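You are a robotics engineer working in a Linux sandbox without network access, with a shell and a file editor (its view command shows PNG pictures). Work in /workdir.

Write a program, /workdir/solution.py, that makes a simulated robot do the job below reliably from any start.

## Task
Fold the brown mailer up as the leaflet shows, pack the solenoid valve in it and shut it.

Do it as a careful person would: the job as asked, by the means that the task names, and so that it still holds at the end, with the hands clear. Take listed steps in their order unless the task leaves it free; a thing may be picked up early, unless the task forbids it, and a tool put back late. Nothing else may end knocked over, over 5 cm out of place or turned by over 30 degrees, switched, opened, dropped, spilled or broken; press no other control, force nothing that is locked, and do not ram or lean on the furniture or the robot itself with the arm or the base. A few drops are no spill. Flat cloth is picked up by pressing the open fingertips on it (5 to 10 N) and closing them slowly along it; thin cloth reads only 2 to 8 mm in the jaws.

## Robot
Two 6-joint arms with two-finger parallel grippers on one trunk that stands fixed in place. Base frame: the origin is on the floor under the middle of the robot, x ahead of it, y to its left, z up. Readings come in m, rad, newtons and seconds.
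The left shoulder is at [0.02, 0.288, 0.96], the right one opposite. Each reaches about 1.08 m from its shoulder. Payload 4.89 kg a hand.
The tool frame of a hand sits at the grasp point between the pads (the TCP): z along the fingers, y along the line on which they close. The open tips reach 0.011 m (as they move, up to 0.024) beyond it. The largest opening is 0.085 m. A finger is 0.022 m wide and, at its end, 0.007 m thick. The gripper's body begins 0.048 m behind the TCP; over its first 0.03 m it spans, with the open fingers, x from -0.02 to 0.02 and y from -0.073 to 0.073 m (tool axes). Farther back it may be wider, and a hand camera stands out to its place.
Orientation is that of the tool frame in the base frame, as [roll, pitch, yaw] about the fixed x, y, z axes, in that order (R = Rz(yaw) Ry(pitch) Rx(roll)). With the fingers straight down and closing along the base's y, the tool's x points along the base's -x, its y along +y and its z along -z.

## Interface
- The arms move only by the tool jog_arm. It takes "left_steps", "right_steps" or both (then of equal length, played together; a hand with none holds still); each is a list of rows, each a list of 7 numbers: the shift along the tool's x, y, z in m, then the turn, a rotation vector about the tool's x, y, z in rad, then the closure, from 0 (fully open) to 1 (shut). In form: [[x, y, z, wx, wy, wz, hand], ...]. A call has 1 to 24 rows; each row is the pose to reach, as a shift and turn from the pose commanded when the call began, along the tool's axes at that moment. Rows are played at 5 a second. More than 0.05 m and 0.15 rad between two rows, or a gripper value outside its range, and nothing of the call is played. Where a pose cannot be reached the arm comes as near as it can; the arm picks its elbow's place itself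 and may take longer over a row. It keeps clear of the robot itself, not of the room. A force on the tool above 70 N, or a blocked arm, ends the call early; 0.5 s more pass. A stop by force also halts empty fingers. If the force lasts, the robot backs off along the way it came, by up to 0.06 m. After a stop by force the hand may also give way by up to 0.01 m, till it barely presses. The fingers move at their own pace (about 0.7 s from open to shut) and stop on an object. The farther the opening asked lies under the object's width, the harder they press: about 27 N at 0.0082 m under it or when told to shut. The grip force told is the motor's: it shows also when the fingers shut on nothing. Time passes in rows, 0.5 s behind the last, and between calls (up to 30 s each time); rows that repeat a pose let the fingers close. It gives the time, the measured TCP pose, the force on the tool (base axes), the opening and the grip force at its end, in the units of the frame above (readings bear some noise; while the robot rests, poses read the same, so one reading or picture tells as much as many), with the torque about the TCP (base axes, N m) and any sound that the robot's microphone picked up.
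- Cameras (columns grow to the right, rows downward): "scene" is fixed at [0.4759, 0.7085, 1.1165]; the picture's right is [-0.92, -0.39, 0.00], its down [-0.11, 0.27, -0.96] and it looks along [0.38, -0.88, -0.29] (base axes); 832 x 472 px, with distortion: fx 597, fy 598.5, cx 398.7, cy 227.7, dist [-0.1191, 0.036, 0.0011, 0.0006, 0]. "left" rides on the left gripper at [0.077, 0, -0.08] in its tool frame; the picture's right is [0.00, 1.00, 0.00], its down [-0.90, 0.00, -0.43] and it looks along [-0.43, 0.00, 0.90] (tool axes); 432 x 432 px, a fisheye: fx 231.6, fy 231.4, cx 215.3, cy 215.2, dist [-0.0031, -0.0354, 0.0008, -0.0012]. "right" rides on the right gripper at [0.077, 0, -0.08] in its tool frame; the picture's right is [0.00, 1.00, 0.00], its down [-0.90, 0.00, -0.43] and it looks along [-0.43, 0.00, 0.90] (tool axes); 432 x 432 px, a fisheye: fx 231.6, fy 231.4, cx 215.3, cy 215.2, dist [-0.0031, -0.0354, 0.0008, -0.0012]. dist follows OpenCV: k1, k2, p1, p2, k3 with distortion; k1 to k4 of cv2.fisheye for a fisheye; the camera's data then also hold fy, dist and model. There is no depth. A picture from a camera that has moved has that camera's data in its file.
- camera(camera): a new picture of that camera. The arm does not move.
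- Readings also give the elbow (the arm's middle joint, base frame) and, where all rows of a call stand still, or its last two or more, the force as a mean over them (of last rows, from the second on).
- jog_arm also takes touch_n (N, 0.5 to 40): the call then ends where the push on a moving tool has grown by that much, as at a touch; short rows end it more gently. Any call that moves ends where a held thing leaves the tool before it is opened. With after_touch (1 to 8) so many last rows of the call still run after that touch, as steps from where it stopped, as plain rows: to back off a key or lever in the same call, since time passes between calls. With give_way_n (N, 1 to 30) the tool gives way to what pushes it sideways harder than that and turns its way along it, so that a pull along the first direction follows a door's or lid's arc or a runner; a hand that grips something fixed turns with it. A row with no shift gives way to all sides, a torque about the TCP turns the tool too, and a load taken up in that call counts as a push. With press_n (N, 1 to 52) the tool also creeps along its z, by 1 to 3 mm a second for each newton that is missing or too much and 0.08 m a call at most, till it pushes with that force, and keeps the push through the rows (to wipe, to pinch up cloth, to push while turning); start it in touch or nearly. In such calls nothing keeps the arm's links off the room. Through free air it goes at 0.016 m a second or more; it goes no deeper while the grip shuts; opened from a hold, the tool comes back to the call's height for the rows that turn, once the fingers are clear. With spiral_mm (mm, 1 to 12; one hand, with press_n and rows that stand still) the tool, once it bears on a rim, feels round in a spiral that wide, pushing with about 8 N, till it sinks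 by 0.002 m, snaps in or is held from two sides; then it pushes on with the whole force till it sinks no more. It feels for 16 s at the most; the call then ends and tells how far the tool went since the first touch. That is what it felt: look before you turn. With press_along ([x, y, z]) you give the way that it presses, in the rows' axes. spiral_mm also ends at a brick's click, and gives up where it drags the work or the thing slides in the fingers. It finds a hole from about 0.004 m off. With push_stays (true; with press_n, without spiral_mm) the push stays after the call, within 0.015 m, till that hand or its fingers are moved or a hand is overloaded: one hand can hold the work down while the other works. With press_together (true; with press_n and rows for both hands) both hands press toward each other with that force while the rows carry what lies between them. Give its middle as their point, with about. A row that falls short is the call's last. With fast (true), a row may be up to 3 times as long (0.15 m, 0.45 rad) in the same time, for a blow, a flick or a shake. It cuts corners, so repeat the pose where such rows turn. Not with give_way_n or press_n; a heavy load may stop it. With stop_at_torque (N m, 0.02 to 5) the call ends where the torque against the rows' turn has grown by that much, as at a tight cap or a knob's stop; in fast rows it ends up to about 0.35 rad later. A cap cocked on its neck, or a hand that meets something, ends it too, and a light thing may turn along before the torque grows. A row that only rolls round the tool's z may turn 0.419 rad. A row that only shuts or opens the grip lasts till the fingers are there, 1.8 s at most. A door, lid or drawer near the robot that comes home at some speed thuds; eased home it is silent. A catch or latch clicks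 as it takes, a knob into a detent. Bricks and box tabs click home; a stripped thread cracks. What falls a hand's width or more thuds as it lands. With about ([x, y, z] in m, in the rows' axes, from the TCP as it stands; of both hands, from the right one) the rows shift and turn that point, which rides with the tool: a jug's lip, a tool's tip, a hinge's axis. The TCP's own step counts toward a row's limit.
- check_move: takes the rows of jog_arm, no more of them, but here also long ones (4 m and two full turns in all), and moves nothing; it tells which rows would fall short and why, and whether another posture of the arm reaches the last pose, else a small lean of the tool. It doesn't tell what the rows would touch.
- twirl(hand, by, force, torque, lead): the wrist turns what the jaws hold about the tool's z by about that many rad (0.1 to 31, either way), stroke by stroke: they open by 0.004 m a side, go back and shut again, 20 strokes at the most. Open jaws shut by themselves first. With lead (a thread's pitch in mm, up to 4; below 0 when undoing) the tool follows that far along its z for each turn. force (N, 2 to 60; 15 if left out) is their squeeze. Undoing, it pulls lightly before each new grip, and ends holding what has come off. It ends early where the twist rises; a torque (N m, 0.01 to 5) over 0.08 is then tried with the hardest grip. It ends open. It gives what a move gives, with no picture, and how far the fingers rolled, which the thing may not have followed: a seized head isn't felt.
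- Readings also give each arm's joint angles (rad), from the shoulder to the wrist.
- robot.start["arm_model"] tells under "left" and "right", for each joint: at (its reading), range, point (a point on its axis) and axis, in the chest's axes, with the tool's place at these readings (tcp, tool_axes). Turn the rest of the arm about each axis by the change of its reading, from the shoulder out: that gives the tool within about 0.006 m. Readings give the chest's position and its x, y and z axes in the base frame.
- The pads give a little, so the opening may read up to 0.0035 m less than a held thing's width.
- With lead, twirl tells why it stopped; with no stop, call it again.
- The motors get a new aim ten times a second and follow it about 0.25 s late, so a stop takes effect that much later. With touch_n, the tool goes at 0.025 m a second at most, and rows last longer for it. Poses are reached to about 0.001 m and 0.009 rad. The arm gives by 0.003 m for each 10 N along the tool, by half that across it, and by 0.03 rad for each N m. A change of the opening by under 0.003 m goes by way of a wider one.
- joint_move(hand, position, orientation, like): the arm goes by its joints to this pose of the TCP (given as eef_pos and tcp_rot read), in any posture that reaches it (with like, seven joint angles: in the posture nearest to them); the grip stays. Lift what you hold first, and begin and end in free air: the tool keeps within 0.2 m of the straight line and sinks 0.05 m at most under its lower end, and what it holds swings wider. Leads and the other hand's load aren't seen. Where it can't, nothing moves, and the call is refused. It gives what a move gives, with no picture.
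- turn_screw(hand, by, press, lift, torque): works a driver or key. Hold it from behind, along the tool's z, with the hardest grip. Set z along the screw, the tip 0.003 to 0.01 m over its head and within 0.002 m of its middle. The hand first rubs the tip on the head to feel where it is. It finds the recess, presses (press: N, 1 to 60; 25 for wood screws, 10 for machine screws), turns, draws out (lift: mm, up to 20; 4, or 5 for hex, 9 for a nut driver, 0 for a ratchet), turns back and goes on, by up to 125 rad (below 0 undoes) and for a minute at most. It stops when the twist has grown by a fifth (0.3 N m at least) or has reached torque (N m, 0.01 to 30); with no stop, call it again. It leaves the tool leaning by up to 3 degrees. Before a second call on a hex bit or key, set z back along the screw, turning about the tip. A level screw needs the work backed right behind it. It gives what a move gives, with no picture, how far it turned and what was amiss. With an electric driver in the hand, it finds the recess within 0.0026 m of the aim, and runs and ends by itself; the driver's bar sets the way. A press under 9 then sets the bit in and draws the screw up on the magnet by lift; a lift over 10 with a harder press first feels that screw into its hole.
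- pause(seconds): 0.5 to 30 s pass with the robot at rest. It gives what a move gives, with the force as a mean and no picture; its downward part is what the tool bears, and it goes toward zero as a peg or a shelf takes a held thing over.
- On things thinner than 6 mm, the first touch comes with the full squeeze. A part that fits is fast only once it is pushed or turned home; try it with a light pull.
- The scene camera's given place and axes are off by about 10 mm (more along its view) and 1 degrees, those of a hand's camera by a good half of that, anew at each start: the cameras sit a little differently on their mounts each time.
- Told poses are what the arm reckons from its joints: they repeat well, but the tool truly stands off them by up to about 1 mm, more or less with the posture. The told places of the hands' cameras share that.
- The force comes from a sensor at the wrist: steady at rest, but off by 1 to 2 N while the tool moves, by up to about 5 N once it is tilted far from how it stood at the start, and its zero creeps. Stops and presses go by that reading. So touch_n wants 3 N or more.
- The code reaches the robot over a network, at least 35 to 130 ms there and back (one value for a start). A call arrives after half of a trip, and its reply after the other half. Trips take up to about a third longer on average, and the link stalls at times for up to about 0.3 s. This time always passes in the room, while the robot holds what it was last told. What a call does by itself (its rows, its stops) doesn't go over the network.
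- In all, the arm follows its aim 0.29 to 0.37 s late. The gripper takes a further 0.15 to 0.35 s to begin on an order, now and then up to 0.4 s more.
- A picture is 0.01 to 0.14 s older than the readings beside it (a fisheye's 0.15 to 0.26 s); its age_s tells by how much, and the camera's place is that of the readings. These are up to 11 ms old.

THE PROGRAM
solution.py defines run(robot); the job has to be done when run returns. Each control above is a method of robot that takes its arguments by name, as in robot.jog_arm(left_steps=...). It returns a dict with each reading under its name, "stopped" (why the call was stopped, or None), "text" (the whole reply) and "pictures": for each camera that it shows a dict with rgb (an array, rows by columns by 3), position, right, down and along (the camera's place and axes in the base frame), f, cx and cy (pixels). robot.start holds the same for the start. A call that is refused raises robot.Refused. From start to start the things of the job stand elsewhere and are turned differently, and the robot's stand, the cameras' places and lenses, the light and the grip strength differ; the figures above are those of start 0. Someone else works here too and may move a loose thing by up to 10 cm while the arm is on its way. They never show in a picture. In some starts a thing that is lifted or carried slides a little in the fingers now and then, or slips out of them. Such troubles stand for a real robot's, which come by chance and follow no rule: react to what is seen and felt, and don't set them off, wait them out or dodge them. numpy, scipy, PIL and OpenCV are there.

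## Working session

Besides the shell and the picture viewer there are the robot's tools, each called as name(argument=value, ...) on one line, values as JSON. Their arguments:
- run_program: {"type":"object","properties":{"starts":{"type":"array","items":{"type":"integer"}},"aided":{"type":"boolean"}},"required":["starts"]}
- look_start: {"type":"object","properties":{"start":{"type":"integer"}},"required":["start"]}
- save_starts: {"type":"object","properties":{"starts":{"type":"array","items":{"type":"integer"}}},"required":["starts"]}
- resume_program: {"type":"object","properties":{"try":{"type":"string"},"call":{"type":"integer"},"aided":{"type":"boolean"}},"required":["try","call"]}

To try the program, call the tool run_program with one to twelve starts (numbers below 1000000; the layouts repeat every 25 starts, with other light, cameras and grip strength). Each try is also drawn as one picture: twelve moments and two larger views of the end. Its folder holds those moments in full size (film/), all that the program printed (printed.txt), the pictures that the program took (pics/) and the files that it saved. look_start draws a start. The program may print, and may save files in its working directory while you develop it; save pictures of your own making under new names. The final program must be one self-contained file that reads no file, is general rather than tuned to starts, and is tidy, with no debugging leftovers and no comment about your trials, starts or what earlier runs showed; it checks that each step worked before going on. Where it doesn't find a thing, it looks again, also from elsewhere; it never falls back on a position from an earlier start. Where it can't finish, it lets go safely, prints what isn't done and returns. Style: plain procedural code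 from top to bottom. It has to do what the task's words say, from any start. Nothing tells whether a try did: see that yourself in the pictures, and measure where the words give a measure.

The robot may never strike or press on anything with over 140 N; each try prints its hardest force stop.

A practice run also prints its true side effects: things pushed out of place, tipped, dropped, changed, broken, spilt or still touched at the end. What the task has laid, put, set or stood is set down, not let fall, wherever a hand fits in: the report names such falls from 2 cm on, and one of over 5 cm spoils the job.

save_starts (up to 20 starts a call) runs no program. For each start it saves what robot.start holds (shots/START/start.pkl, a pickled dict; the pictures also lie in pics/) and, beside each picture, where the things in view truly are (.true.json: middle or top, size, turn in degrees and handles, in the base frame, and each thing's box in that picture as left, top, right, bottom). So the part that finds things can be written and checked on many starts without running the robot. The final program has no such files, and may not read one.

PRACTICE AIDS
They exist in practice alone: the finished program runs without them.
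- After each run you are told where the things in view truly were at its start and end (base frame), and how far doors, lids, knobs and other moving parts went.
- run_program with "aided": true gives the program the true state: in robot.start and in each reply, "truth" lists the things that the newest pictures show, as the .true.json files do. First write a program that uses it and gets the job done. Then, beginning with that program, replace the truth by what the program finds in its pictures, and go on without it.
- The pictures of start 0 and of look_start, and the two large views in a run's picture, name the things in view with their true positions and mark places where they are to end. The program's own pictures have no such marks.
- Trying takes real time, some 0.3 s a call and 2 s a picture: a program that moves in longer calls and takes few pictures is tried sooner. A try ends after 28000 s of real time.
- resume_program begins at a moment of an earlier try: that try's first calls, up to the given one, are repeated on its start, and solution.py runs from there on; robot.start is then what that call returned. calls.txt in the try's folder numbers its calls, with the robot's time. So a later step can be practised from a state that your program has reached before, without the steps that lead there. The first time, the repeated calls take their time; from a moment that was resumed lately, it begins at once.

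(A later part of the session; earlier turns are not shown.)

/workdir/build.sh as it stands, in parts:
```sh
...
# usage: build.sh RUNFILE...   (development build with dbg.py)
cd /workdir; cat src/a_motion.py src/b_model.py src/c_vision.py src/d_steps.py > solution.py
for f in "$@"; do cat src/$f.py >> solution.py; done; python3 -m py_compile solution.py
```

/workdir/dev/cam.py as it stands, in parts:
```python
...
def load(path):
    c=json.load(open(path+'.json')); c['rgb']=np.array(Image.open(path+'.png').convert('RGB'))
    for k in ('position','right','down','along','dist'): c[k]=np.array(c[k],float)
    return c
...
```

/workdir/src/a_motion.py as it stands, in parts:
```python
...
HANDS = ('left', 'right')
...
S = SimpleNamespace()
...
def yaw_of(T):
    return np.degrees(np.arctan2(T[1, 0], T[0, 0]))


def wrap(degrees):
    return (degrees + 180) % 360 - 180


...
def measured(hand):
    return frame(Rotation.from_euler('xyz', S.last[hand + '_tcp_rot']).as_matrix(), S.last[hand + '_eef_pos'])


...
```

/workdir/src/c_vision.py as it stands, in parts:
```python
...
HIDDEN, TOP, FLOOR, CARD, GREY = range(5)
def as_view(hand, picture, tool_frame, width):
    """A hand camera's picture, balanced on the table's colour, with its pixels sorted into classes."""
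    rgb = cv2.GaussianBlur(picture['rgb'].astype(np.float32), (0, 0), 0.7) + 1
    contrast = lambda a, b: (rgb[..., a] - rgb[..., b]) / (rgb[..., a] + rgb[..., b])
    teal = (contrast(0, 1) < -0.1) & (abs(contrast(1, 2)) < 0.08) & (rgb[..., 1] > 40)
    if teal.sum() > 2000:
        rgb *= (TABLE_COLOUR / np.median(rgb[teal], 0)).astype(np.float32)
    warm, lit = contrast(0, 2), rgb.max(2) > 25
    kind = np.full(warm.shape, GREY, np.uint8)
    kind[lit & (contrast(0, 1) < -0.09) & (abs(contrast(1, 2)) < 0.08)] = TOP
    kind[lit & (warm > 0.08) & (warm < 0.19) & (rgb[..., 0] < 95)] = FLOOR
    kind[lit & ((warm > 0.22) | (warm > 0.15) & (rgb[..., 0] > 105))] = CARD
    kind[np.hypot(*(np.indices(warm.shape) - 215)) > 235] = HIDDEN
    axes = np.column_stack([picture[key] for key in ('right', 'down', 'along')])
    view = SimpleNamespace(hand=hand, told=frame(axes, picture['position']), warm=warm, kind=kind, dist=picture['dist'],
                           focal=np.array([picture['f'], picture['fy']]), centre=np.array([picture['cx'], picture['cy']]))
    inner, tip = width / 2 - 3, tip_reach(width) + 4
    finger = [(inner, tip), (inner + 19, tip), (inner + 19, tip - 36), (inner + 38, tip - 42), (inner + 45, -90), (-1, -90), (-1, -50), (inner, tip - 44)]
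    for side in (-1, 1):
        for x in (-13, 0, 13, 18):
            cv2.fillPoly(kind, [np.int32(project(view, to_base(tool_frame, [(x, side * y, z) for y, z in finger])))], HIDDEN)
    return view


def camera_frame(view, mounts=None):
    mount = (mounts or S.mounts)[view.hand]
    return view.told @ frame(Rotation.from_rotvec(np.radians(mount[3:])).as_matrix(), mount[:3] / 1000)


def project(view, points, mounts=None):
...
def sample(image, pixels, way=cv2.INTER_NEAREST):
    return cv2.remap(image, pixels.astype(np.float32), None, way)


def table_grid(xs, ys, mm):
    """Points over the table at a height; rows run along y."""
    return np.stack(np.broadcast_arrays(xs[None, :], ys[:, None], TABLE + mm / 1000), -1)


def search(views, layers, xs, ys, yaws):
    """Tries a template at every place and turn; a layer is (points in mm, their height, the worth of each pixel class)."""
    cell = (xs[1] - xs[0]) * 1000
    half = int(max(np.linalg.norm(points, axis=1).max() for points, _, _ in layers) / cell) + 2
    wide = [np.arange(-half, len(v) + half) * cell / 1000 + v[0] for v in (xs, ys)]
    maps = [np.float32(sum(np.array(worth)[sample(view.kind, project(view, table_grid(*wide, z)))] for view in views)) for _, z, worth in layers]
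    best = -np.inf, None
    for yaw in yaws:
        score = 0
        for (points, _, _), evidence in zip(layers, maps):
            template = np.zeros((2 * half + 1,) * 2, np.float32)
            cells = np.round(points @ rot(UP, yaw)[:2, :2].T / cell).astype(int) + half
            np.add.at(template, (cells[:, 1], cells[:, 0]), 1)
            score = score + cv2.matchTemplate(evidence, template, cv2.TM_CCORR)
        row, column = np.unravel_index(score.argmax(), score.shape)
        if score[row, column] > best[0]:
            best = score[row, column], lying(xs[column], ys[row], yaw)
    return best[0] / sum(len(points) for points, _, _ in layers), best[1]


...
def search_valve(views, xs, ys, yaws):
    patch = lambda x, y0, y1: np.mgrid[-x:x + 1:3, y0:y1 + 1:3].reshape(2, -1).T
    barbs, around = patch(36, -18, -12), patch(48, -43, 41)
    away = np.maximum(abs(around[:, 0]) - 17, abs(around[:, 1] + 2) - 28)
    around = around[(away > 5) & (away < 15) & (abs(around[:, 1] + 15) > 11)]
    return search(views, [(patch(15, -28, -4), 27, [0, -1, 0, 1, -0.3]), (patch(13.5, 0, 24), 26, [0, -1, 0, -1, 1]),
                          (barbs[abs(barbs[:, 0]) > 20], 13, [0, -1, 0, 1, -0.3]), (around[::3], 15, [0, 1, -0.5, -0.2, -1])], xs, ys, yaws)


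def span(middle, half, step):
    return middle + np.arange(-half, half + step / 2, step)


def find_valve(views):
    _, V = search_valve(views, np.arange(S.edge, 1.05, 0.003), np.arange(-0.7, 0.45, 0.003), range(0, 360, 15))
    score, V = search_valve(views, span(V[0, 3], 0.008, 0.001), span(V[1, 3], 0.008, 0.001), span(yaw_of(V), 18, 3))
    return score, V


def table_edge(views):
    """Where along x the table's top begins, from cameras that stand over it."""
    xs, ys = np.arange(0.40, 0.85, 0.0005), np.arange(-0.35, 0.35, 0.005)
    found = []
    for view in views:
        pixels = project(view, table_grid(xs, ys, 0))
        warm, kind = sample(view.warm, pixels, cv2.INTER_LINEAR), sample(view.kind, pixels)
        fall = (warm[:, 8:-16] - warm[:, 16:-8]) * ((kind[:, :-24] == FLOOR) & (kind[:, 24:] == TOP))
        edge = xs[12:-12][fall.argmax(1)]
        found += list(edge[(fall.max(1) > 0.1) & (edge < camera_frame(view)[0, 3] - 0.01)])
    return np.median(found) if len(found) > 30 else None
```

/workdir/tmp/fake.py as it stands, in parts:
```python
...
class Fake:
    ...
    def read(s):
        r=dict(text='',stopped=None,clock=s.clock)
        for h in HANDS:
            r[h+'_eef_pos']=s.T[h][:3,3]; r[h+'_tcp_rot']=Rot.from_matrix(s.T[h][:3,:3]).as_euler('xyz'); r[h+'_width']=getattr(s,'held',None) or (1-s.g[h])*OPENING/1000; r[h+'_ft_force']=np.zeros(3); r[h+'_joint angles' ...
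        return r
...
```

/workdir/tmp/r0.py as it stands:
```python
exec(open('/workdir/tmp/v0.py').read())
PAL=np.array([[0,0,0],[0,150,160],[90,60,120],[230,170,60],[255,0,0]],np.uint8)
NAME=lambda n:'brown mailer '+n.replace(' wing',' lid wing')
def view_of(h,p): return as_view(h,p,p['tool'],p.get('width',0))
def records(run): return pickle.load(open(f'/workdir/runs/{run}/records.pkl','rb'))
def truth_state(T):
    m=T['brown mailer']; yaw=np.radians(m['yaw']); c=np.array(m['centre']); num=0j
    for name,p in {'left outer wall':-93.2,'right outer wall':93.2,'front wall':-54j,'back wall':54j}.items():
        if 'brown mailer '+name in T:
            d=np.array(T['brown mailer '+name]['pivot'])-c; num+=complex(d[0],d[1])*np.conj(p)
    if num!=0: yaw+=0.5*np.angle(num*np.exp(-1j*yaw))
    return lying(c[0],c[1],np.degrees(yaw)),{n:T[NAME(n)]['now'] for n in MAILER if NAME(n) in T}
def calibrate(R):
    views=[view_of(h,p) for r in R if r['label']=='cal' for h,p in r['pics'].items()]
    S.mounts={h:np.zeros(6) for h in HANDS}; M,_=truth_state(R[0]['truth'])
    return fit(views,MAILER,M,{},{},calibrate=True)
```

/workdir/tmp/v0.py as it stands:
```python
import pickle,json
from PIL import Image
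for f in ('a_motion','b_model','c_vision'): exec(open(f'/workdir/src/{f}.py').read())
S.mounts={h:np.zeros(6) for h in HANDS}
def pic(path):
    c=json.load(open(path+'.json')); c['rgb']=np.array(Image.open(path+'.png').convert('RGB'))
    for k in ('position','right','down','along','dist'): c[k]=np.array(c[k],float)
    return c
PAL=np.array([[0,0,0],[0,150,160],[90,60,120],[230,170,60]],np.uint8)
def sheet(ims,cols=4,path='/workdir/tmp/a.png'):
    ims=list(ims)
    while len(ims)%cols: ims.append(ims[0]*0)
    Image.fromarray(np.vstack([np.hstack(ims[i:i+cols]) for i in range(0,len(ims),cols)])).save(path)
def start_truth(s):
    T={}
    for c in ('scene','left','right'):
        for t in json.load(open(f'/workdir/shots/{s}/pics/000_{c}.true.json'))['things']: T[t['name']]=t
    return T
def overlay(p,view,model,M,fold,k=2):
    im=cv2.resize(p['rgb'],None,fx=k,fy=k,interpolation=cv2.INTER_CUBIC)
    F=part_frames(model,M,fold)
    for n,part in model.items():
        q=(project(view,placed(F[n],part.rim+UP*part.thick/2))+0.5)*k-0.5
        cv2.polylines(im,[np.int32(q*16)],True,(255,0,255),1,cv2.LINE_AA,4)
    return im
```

View /workdir/tmp/a.png

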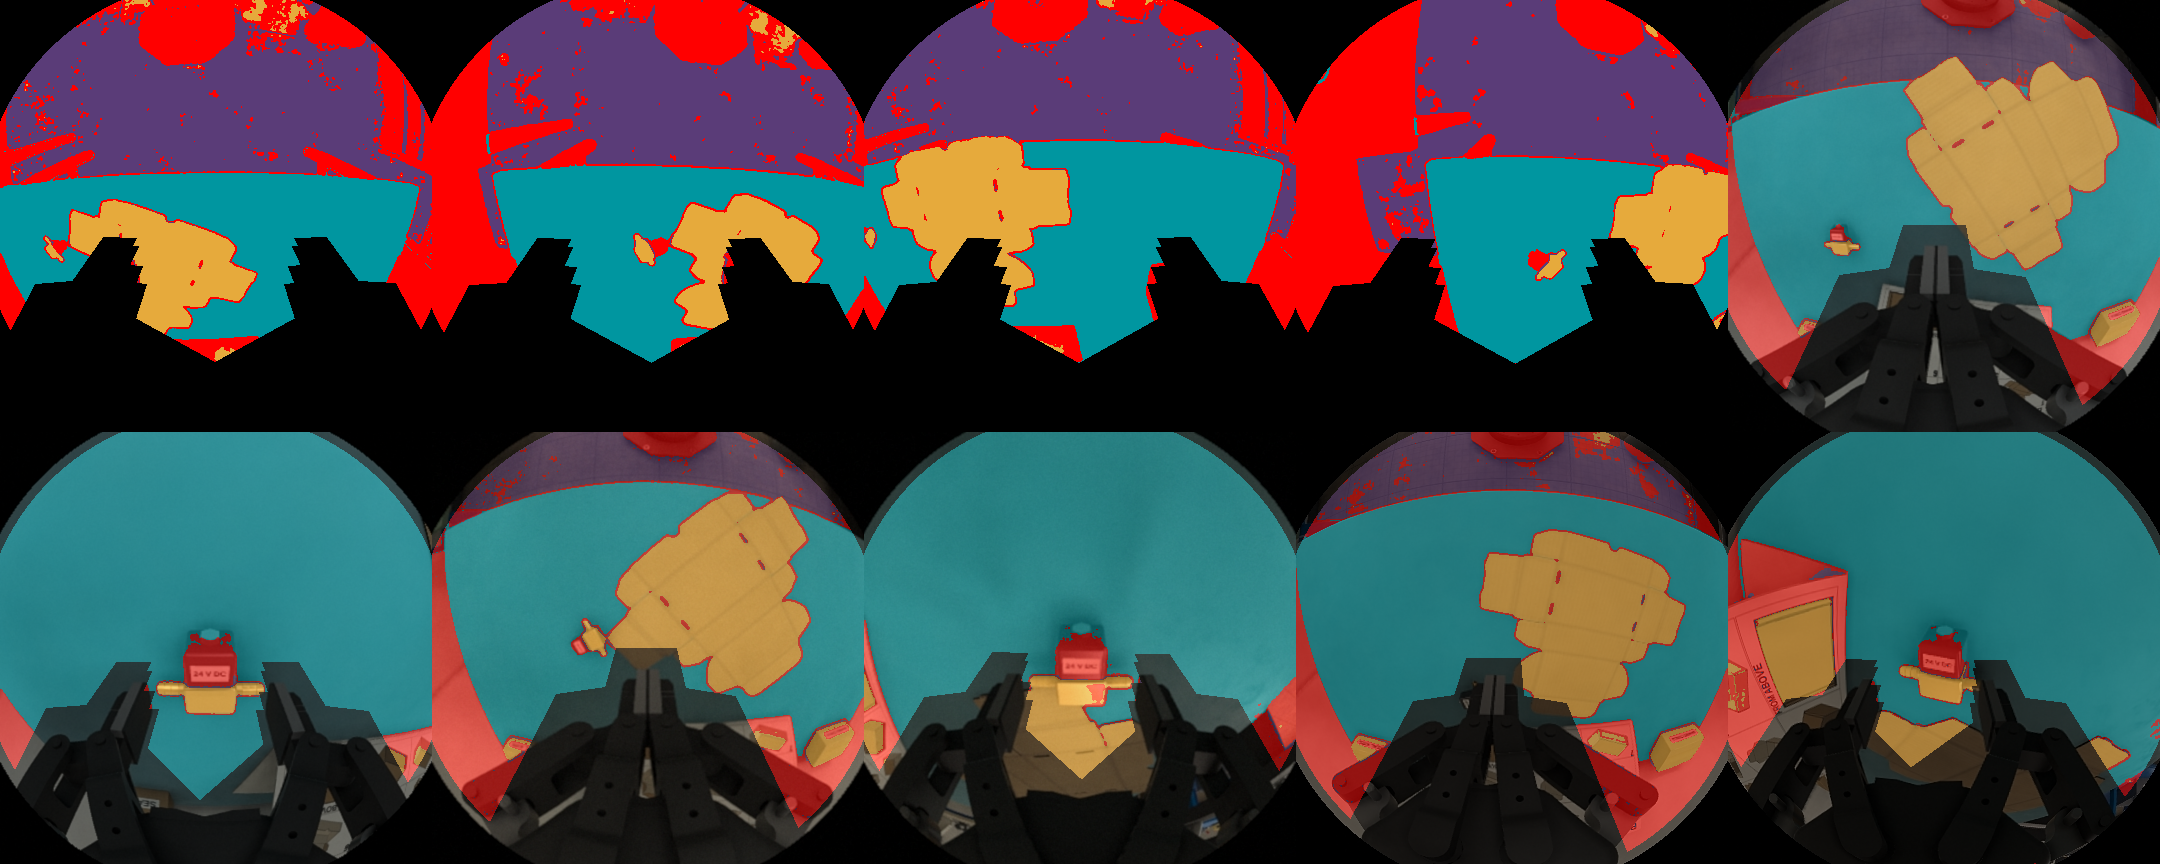

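```bash
cd /workdir && python3 - <<'EOF'
s=open('src/c_vision.py').read()
a=s.index("def find_valve"); b=s.index("def table_edge")
s=s[:a]+'''def find_valve(views):
    """The valve's frame from the picture that shows it best, or None."""
    found = []
    for view in views:
        _, V = search_valve([view], np.arange(S.edge, 1.05, 0.003), np.arange(-0.7, 0.45, 0.003), range(0, 360, 15))
        found.append(search_valve([view], span(V[0, 3], 0.008, 0.001), span(V[1, 3], 0.008, 0.001), span(yaw_of(V), 18, 3)))
    score, V = max(found, key=lambda hit: hit[0])
    S.score = score
    return V if score > 0.68 else None


'''+s[b:]
open('src/c_vision.py','w').write(s)
EOF
cat > tmp/r4.py <<'EOF'
exec(open('/workdir/tmp/r0.py').read())
S.edge=0.56; out=[]
def test(vs,t):
    V=find_valve(vs); sc=S.score
    for v in vs:
        c=project(v,np.array([t['centre'],np.add(t['centre'],[0.05,0,0]),np.add(t['centre'],[0,0.05,0])])); cv2.circle(v.kind,tuple(np.int32(c[0])),int(np.linalg.norm(c-c[0],axis=1).max()),TOP,-1)
    find_valve(vs)
    return '%.2f/%.2f'%(sc,S.score)+('' if V is None else '(%d,%d)'%(np.linalg.norm(V[:2,3]-t['centre'][:2])*1000,wrap(yaw_of(V)-t['yaw'])))
for s in range(25):
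    st=pickle.load(open(f'shots/{s}/start.pkl','rb')); S.last=st; S.mounts={h:np.zeros(6) for h in HANDS}
    out.append(f'{s}:'+test([as_view(h,pic(f'shots/{s}/pics/000_{h}'),measured(h),85) for h in HANDS],start_truth(s)['solenoid valve']))
print(*out)
for run in ('029_start4','029_start5','029_start21'):
    R=records(run); calibrate(R); out=[]
    for r in R[:24]:
        if r['label']=='valve' and r is not R[4]: r['pics']['right']['width']=62
        if 'solenoid valve' in r['truth']: out.append(r['label']+':'+test([view_of(h,p) for h,p in r['pics'].items()],r['truth']['solenoid valve']))
    print(run,*out)
EOF
python3 tmp/r4.py
```

```text
0:0.89/0.59(8,-2) 1:0.93/0.62(7,-3) 2:0.84/0.63(13,-2) 3:0.92/0.69(8,1) 4:0.80/0.64(10,2) 5:0.84/0.65(11,0) 6:0.78/0.64(14,5) 7:0.79/0.52(12,2) 8:0.82/0.52(2,-6) 9:0.77/0.55(23,-31) 10:0.79/0.67(5,2) 11:0.81/0.71(10,-2) 12:0.91/0.53(4,-1) 13:0.92/0.62(1,1) 14:0.96/0.71(7,1) 15:0.87/0.62(9,3) 16:0.91/0.64(13,0) 17:0.89/0.56(0,0) 18:0.90/0.66(4,0) 19:0.79/0.66(7,0) 20:0.85/0.50(10,1) 21:0.82/0.70(26,-5) 22:0.88/0.56(5,1) 23:0.77/0.50(18,0) 24:0.80/0.62(7,0)
029_start4 cal:0.89/0.71(0,-1) cal:0.69/0.69(213,2) cal:0.93/0.71(1,-1) cal:0.69/0.60(4,5) valve:0.86/0.47(2,2) valve:0.88/0.39(0,2) slide:0.91/0.71(3,0) slide:0.91/0.71(2,0) slide:0.90/0.73(0,0) slide:0.91/0.71(4,0) slide:0.91/0.73(3,0) slide:0.91/0.72(2,0) slide:0.91/0.71(2,0) slide:0.90/0.71(3,0) flat/a:0.82/0.65(4,-3) flat/b:0.66/0.66 back/a:0.82/0.68(4,-3) back/b:0.66/0.66 front/a:0.85/0.67(4,-3) front/b:0.65/0.65 left ears/a:0.82/0.64(5,0) left ears/b:0.66/0.66 right ears/a:0.81/0.65(5,-3) right ears/b:0.67/0.67
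029_start5 cal:0.85/0.71(1,0) cal:0.72/0.72(237,-115) cal:0.91/0.72(2,0) cal:0.69/0.65(2,2) valve:0.86/0.45(1,0) valve:0.77/0.66(1,0) slide:0.88/0.72(4,0) slide:0.87/0.73(5,0) slide:0.89/0.65(4,0) slide:0.86/0.59(4,0) slide:0.90/0.59(5,3) flat/a:0.82/0.62(6,0) flat/b:0.68/0.68(471,-36) back/a:0.82/0.66(6,0) back/b:0.70/0.70(429,30) front/a:0.82/0.76(5,-3) front/b:0.83/0.83(332,-141) left ears/a:0.81/0.76(6,0) left ears/b:0.81/0.81(292,-156) right ears/a:0.80/0.75(5,0) right ears/b:0.81/0.81(323,-141) left side/a:0.81/0.71(3,0) left side/b:0.81/0.81(326,-141) right side/a:0.82/0.64(6,0)
029_start21 cal:0.77/0.46(2,0) cal:0.85/0.68(3,0) cal:0.93/0.51(1,0) cal:0.62/0.62 valve:0.44/0.44 valve:0.84/0.52(1,0) slide:0.88/0.48(5,2) slide:0.84/0.50(4,2) slide:0.88/0.44(6,-1) slide:0.91/0.58(5,-1) flat/a:0.83/0.59(5,-1) flat/b:0.68/0.68 back/a:0.81/0.79(6,-1) back/b:0.80/0.80(211,-154) front/a:0.84/0.74(6,-1) front/b:0.81/0.81(296,-151) left ears/a:0.83/0.69(5,-4) left ears/b:0.76/0.76(248,-163) right ears/a:0.81/0.77(6,-1) right ears/b:0.80/0.80(281,-148) left side/a:0.81/0.78(5,-1) left side/b:0.77/0.77(209,-166) right side/a:0.83/0.79(5,-1) right side/b:0.79/0.79(257,-151)
```

```bash
cd /workdir && python3 - <<'EOF'
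s=open('src/c_vision.py').read()
s=s.replace("""    kind[np.hypot(*(np.indices(warm.shape) - 215)) > 235] = HIDDEN
""","""    kind[cv2.morphologyEx(np.uint8(kind == GREY), cv2.MORPH_TOPHAT, np.ones((5, 5))) > 0] = HIDDEN
    kind[np.hypot(*(np.indices(warm.shape) - 215)) > 235] = HIDDEN
""")
s=s.replace("""def search(views,""",'''def seen_at(view, points):
    """The pixel classes at points that the camera does not see too obliquely."""
    sight = camera_frame(view)[:3, 3] - points
    return sample(view.kind, project(view, points)) * (np.hypot(sight[..., 0], sight[..., 1]) < 1.6 * sight[..., 2])


def search(views,''').replace("np.array(worth)[sample(view.kind, project(view, table_grid(*wide, z)))]","np.array(worth)[seen_at(view, table_grid(*wide, z))]")
open('src/c_vision.py','w').write(s)
EOF
python3 tmp/r4.py | cut -c1-900
```

```text
0:0.90/0.56(8,1) 1:0.93/0.61(7,-3) 2:0.87/0.63(13,-2) 3:0.92/0.69(8,-2) 4:0.82/0.62(10,2) 5:0.83/0.64(7,0) 6:0.80/0.66(12,2) 7:0.78/0.44(12,2) 8:0.86/0.50(3,0) 9:0.78/0.55(21,-34) 10:0.83/0.65(5,2) 11:0.86/0.47(10,1) 12:0.92/0.51(3,2) 13:0.92/0.52(2,1) 14:0.95/0.71(7,1) 15:0.88/0.61(9,3) 16:0.91/0.63(13,-3) 17:0.90/0.53(0,0) 18:0.85/0.66(4,0) 19:0.53/0.53 20:0.84/0.49(10,1) 21:0.80/0.69(21,0) 22:0.88/0.53(3,1) 23:0.81/0.51(18,0) 24:0.81/0.63(7,0)
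029_start4 cal:0.90/0.71(2,2) cal:0.70/0.70(188,-13) cal:0.93/0.71(1,-1) cal:0.46/0.46 valve:0.87/0.45(2,2) valve:0.90/0.16(0,2) slide:0.91/0.66(3,0) slide:0.92/0.65(2,0) slide:0.90/0.67(0,0) slide:0.91/0.68(2,0) slide:0.91/0.68(3,0) slide:0.92/0.69(2,0) slide:0.92/0.67(2,0) slide:0.91/0.56(3,0) flat/a:0.83/0.63(3,0) flat/b:0.61/0.61 back/a:0.84/0.62(5,-3) back/b:0.62/0.62 front/a:0.86/0.62(4,-3) front/b:0.62/0.62 left ears/a:0.84/0.61(4,0) left ears/b:0.62/0.62 right ears/a:0.83/0.61(5,-3) right ears/b:0.63/0.63
029_start5 cal:0.85/0.70(1,2) cal:0.72/0.72(237,-115) cal:0.90/0.71(2,0) cal:0.49/0.50 valve:0.85/0.45(1,0) valve:0.79/0.16(0,2) slide:0.89/0.71(4,0) slide:0.87/0.71(5,0) slide:0.90/0.60(4,0) slide:0.87/0.59(4,0) slide:0.89/0.59(5,3) flat/a:0.84/0.61(6,0) flat/b:0.45/0.45 back/a:0.84/0.48(6,0) back/b:0.43/0.43 front/a:0.85/0.68(5,-3) front/b:0.44/0.44 left ears/a:0.84/0.59(4,3) left ears/b:0.43/0.43 right ears/a:0.83/0.59(5,0) right ears/b:0.43/0.43 left side/a:0.83/0.56(3,0) left side/b:0.43/0.43 right side/a:0.84/0.47(4,0)
029_start21 cal:0.58/0.46 cal:0.83/0.68(2,0) cal:0.86/0.51(1,0) cal:0.45/0.45 valve:0.45/0.45 valve:0.85/0.20(2,0) slide:0.88/0.47(5,2) slide:0.81/0.46(11,-7) slide:0.85/0.45(6,-1) slide:0.90/0.59(5,-1) flat/a:0.84/0.63(6,-1) flat/b:0.45/0.45 back/a:0.83/0.63(6,-1) back/b:0.44/0.44 front/a:0.84/0.58(6,-1) front/b:0.44/0.44 left ears/a:0.84/0.50(6,-1) left ears/b:0.44/0.44 right ears/a:0.83/0.45(5,-1) right ears/b:0.43/0.43 left side/a:0.84/0.55(6,-1) left side/b:0.44/0.44 right side/a:0.84/0.55(5,-1) right side/b:0.43/0.43
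```

```bash
cd /workdir && sed -i 's/(around\[::3\], 15, \[0, 1, -0.5, -0.2, -1\])/(around[::2], 15, [0, 1, -1, -0.8, -1])/' src/c_vision.py && python3 tmp/r4.py | cut -c1-700
```

```text
0:0.89/0.39(8,-2) 1:0.89/0.43(6,3) 2:0.81/0.40(13,-2) 3:0.93/0.52(8,-2) 4:0.75/0.43(10,2) 5:0.76/0.48(11,0) 6:0.73/0.53(12,2) 7:0.78/0.37(13,2) 8:0.80/0.43(3,0) 9:0.76/0.47(20,-34) 10:0.75/0.47(5,-1) 11:0.81/0.40(10,1) 12:0.92/0.42(3,-1) 13:0.92/0.51(1,1) 14:0.92/0.55(7,1) 15:0.82/0.40(8,0) 16:0.88/0.48(13,-3) 17:0.83/0.52(2,-6) 18:0.87/0.55(4,0) 19:0.53/0.53 20:0.87/0.42(10,1) 21:0.79/0.57(21,-2) 22:0.84/0.37(3,4) 23:0.75/0.48(16,0) 24:0.69/0.53(7,0)
029_start4 cal:0.85/0.52(3,2) cal:0.54/0.54 cal:0.88/0.54(1,-1) cal:0.32/0.32 valve:0.79/0.30(2,2) valve:0.83/0.22(0,2) slide:0.88/0.52(4,3) slide:0.91/0.51(1,0) slide:0.91/0.52(0,0) slide:0.91/0.52(1,0) slide:0.91/0.53(2,0) slide:0.92/0.54(2,0) slide:0.91/0.52(1,0) slide:0.87/0.42(3,3) flat/a:0.76/0.40(3,0) flat/b:0.38/0.38 back/a:0.76/0.33(5,-3) back/b:0.38/0.38 front/a:0.76/0.37(4,-3) front/b:0.40/0.40 left ears/a:0.76/0.37(2,0) left ears/b:0.38/0.38 right ears/a:0.75/0.37(5,-3) right ears/b:0.39/0.39
029_start5 cal:0.82/0.58(1,2) cal:0.54/0.54 cal:0.86/0.54(2,0) cal:0.44/0.47 valve:0.84/0.39(2,0) valve:0.70/0.22(0,2) slide:0.89/0.59(4,0) slide:0.87/0.59(5,0) slide:0.86/0.36(4,0) slide:0.83/0.35(4,0) slide:0.86/0.37(5,3) flat/a:0.76/0.35(4,0) flat/b:0.29/0.29 back/a:0.76/0.35(4,3) back/b:0.28/0.28 front/a:0.76/0.42(5,-3) front/b:0.27/0.27 left ears/a:0.77/0.35(4,3) left ears/b:0.28/0.28 right ears/a:0.75/0.35(6,3) right ears/b:0.29/0.29 left side/a:0.76/0.34(4,3) left side/b:0.28/0.28 right side/a:0.77/0.33(4,3)
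029_start21 cal:0.57/0.56 cal:0.89/0.52(3,-2) cal:0.87/0.48(1,0) cal:0.31/0.31 valve:0.33/0.33 valve:0.77/0.22(0,0) slide:0.86/0.54(3,5) slide:0.82/0.56(4,2) slide:0.83/0.33(6,-1) slide:0.84/0.36(5,-1) flat/a:0.76/0.34(6,-1) flat/b:0.29/0.29 back/a:0.76/0.35(6,-1) back/b:0.28/0.28 front/a:0.74/0.35(6,2) front/b:0.28/0.28 left ears/a:0.76/0.34(5,2) left ears/b:0.28/0.28 right ears/a:0.75/0.31(5,-1) right ears/b:0.28/0.28 left side/a:0.76/0.31(6,-1) left side/b:0.28/0.28 right side/a:0.76/0.34(3,2) right side/b:0.28/0.28
```

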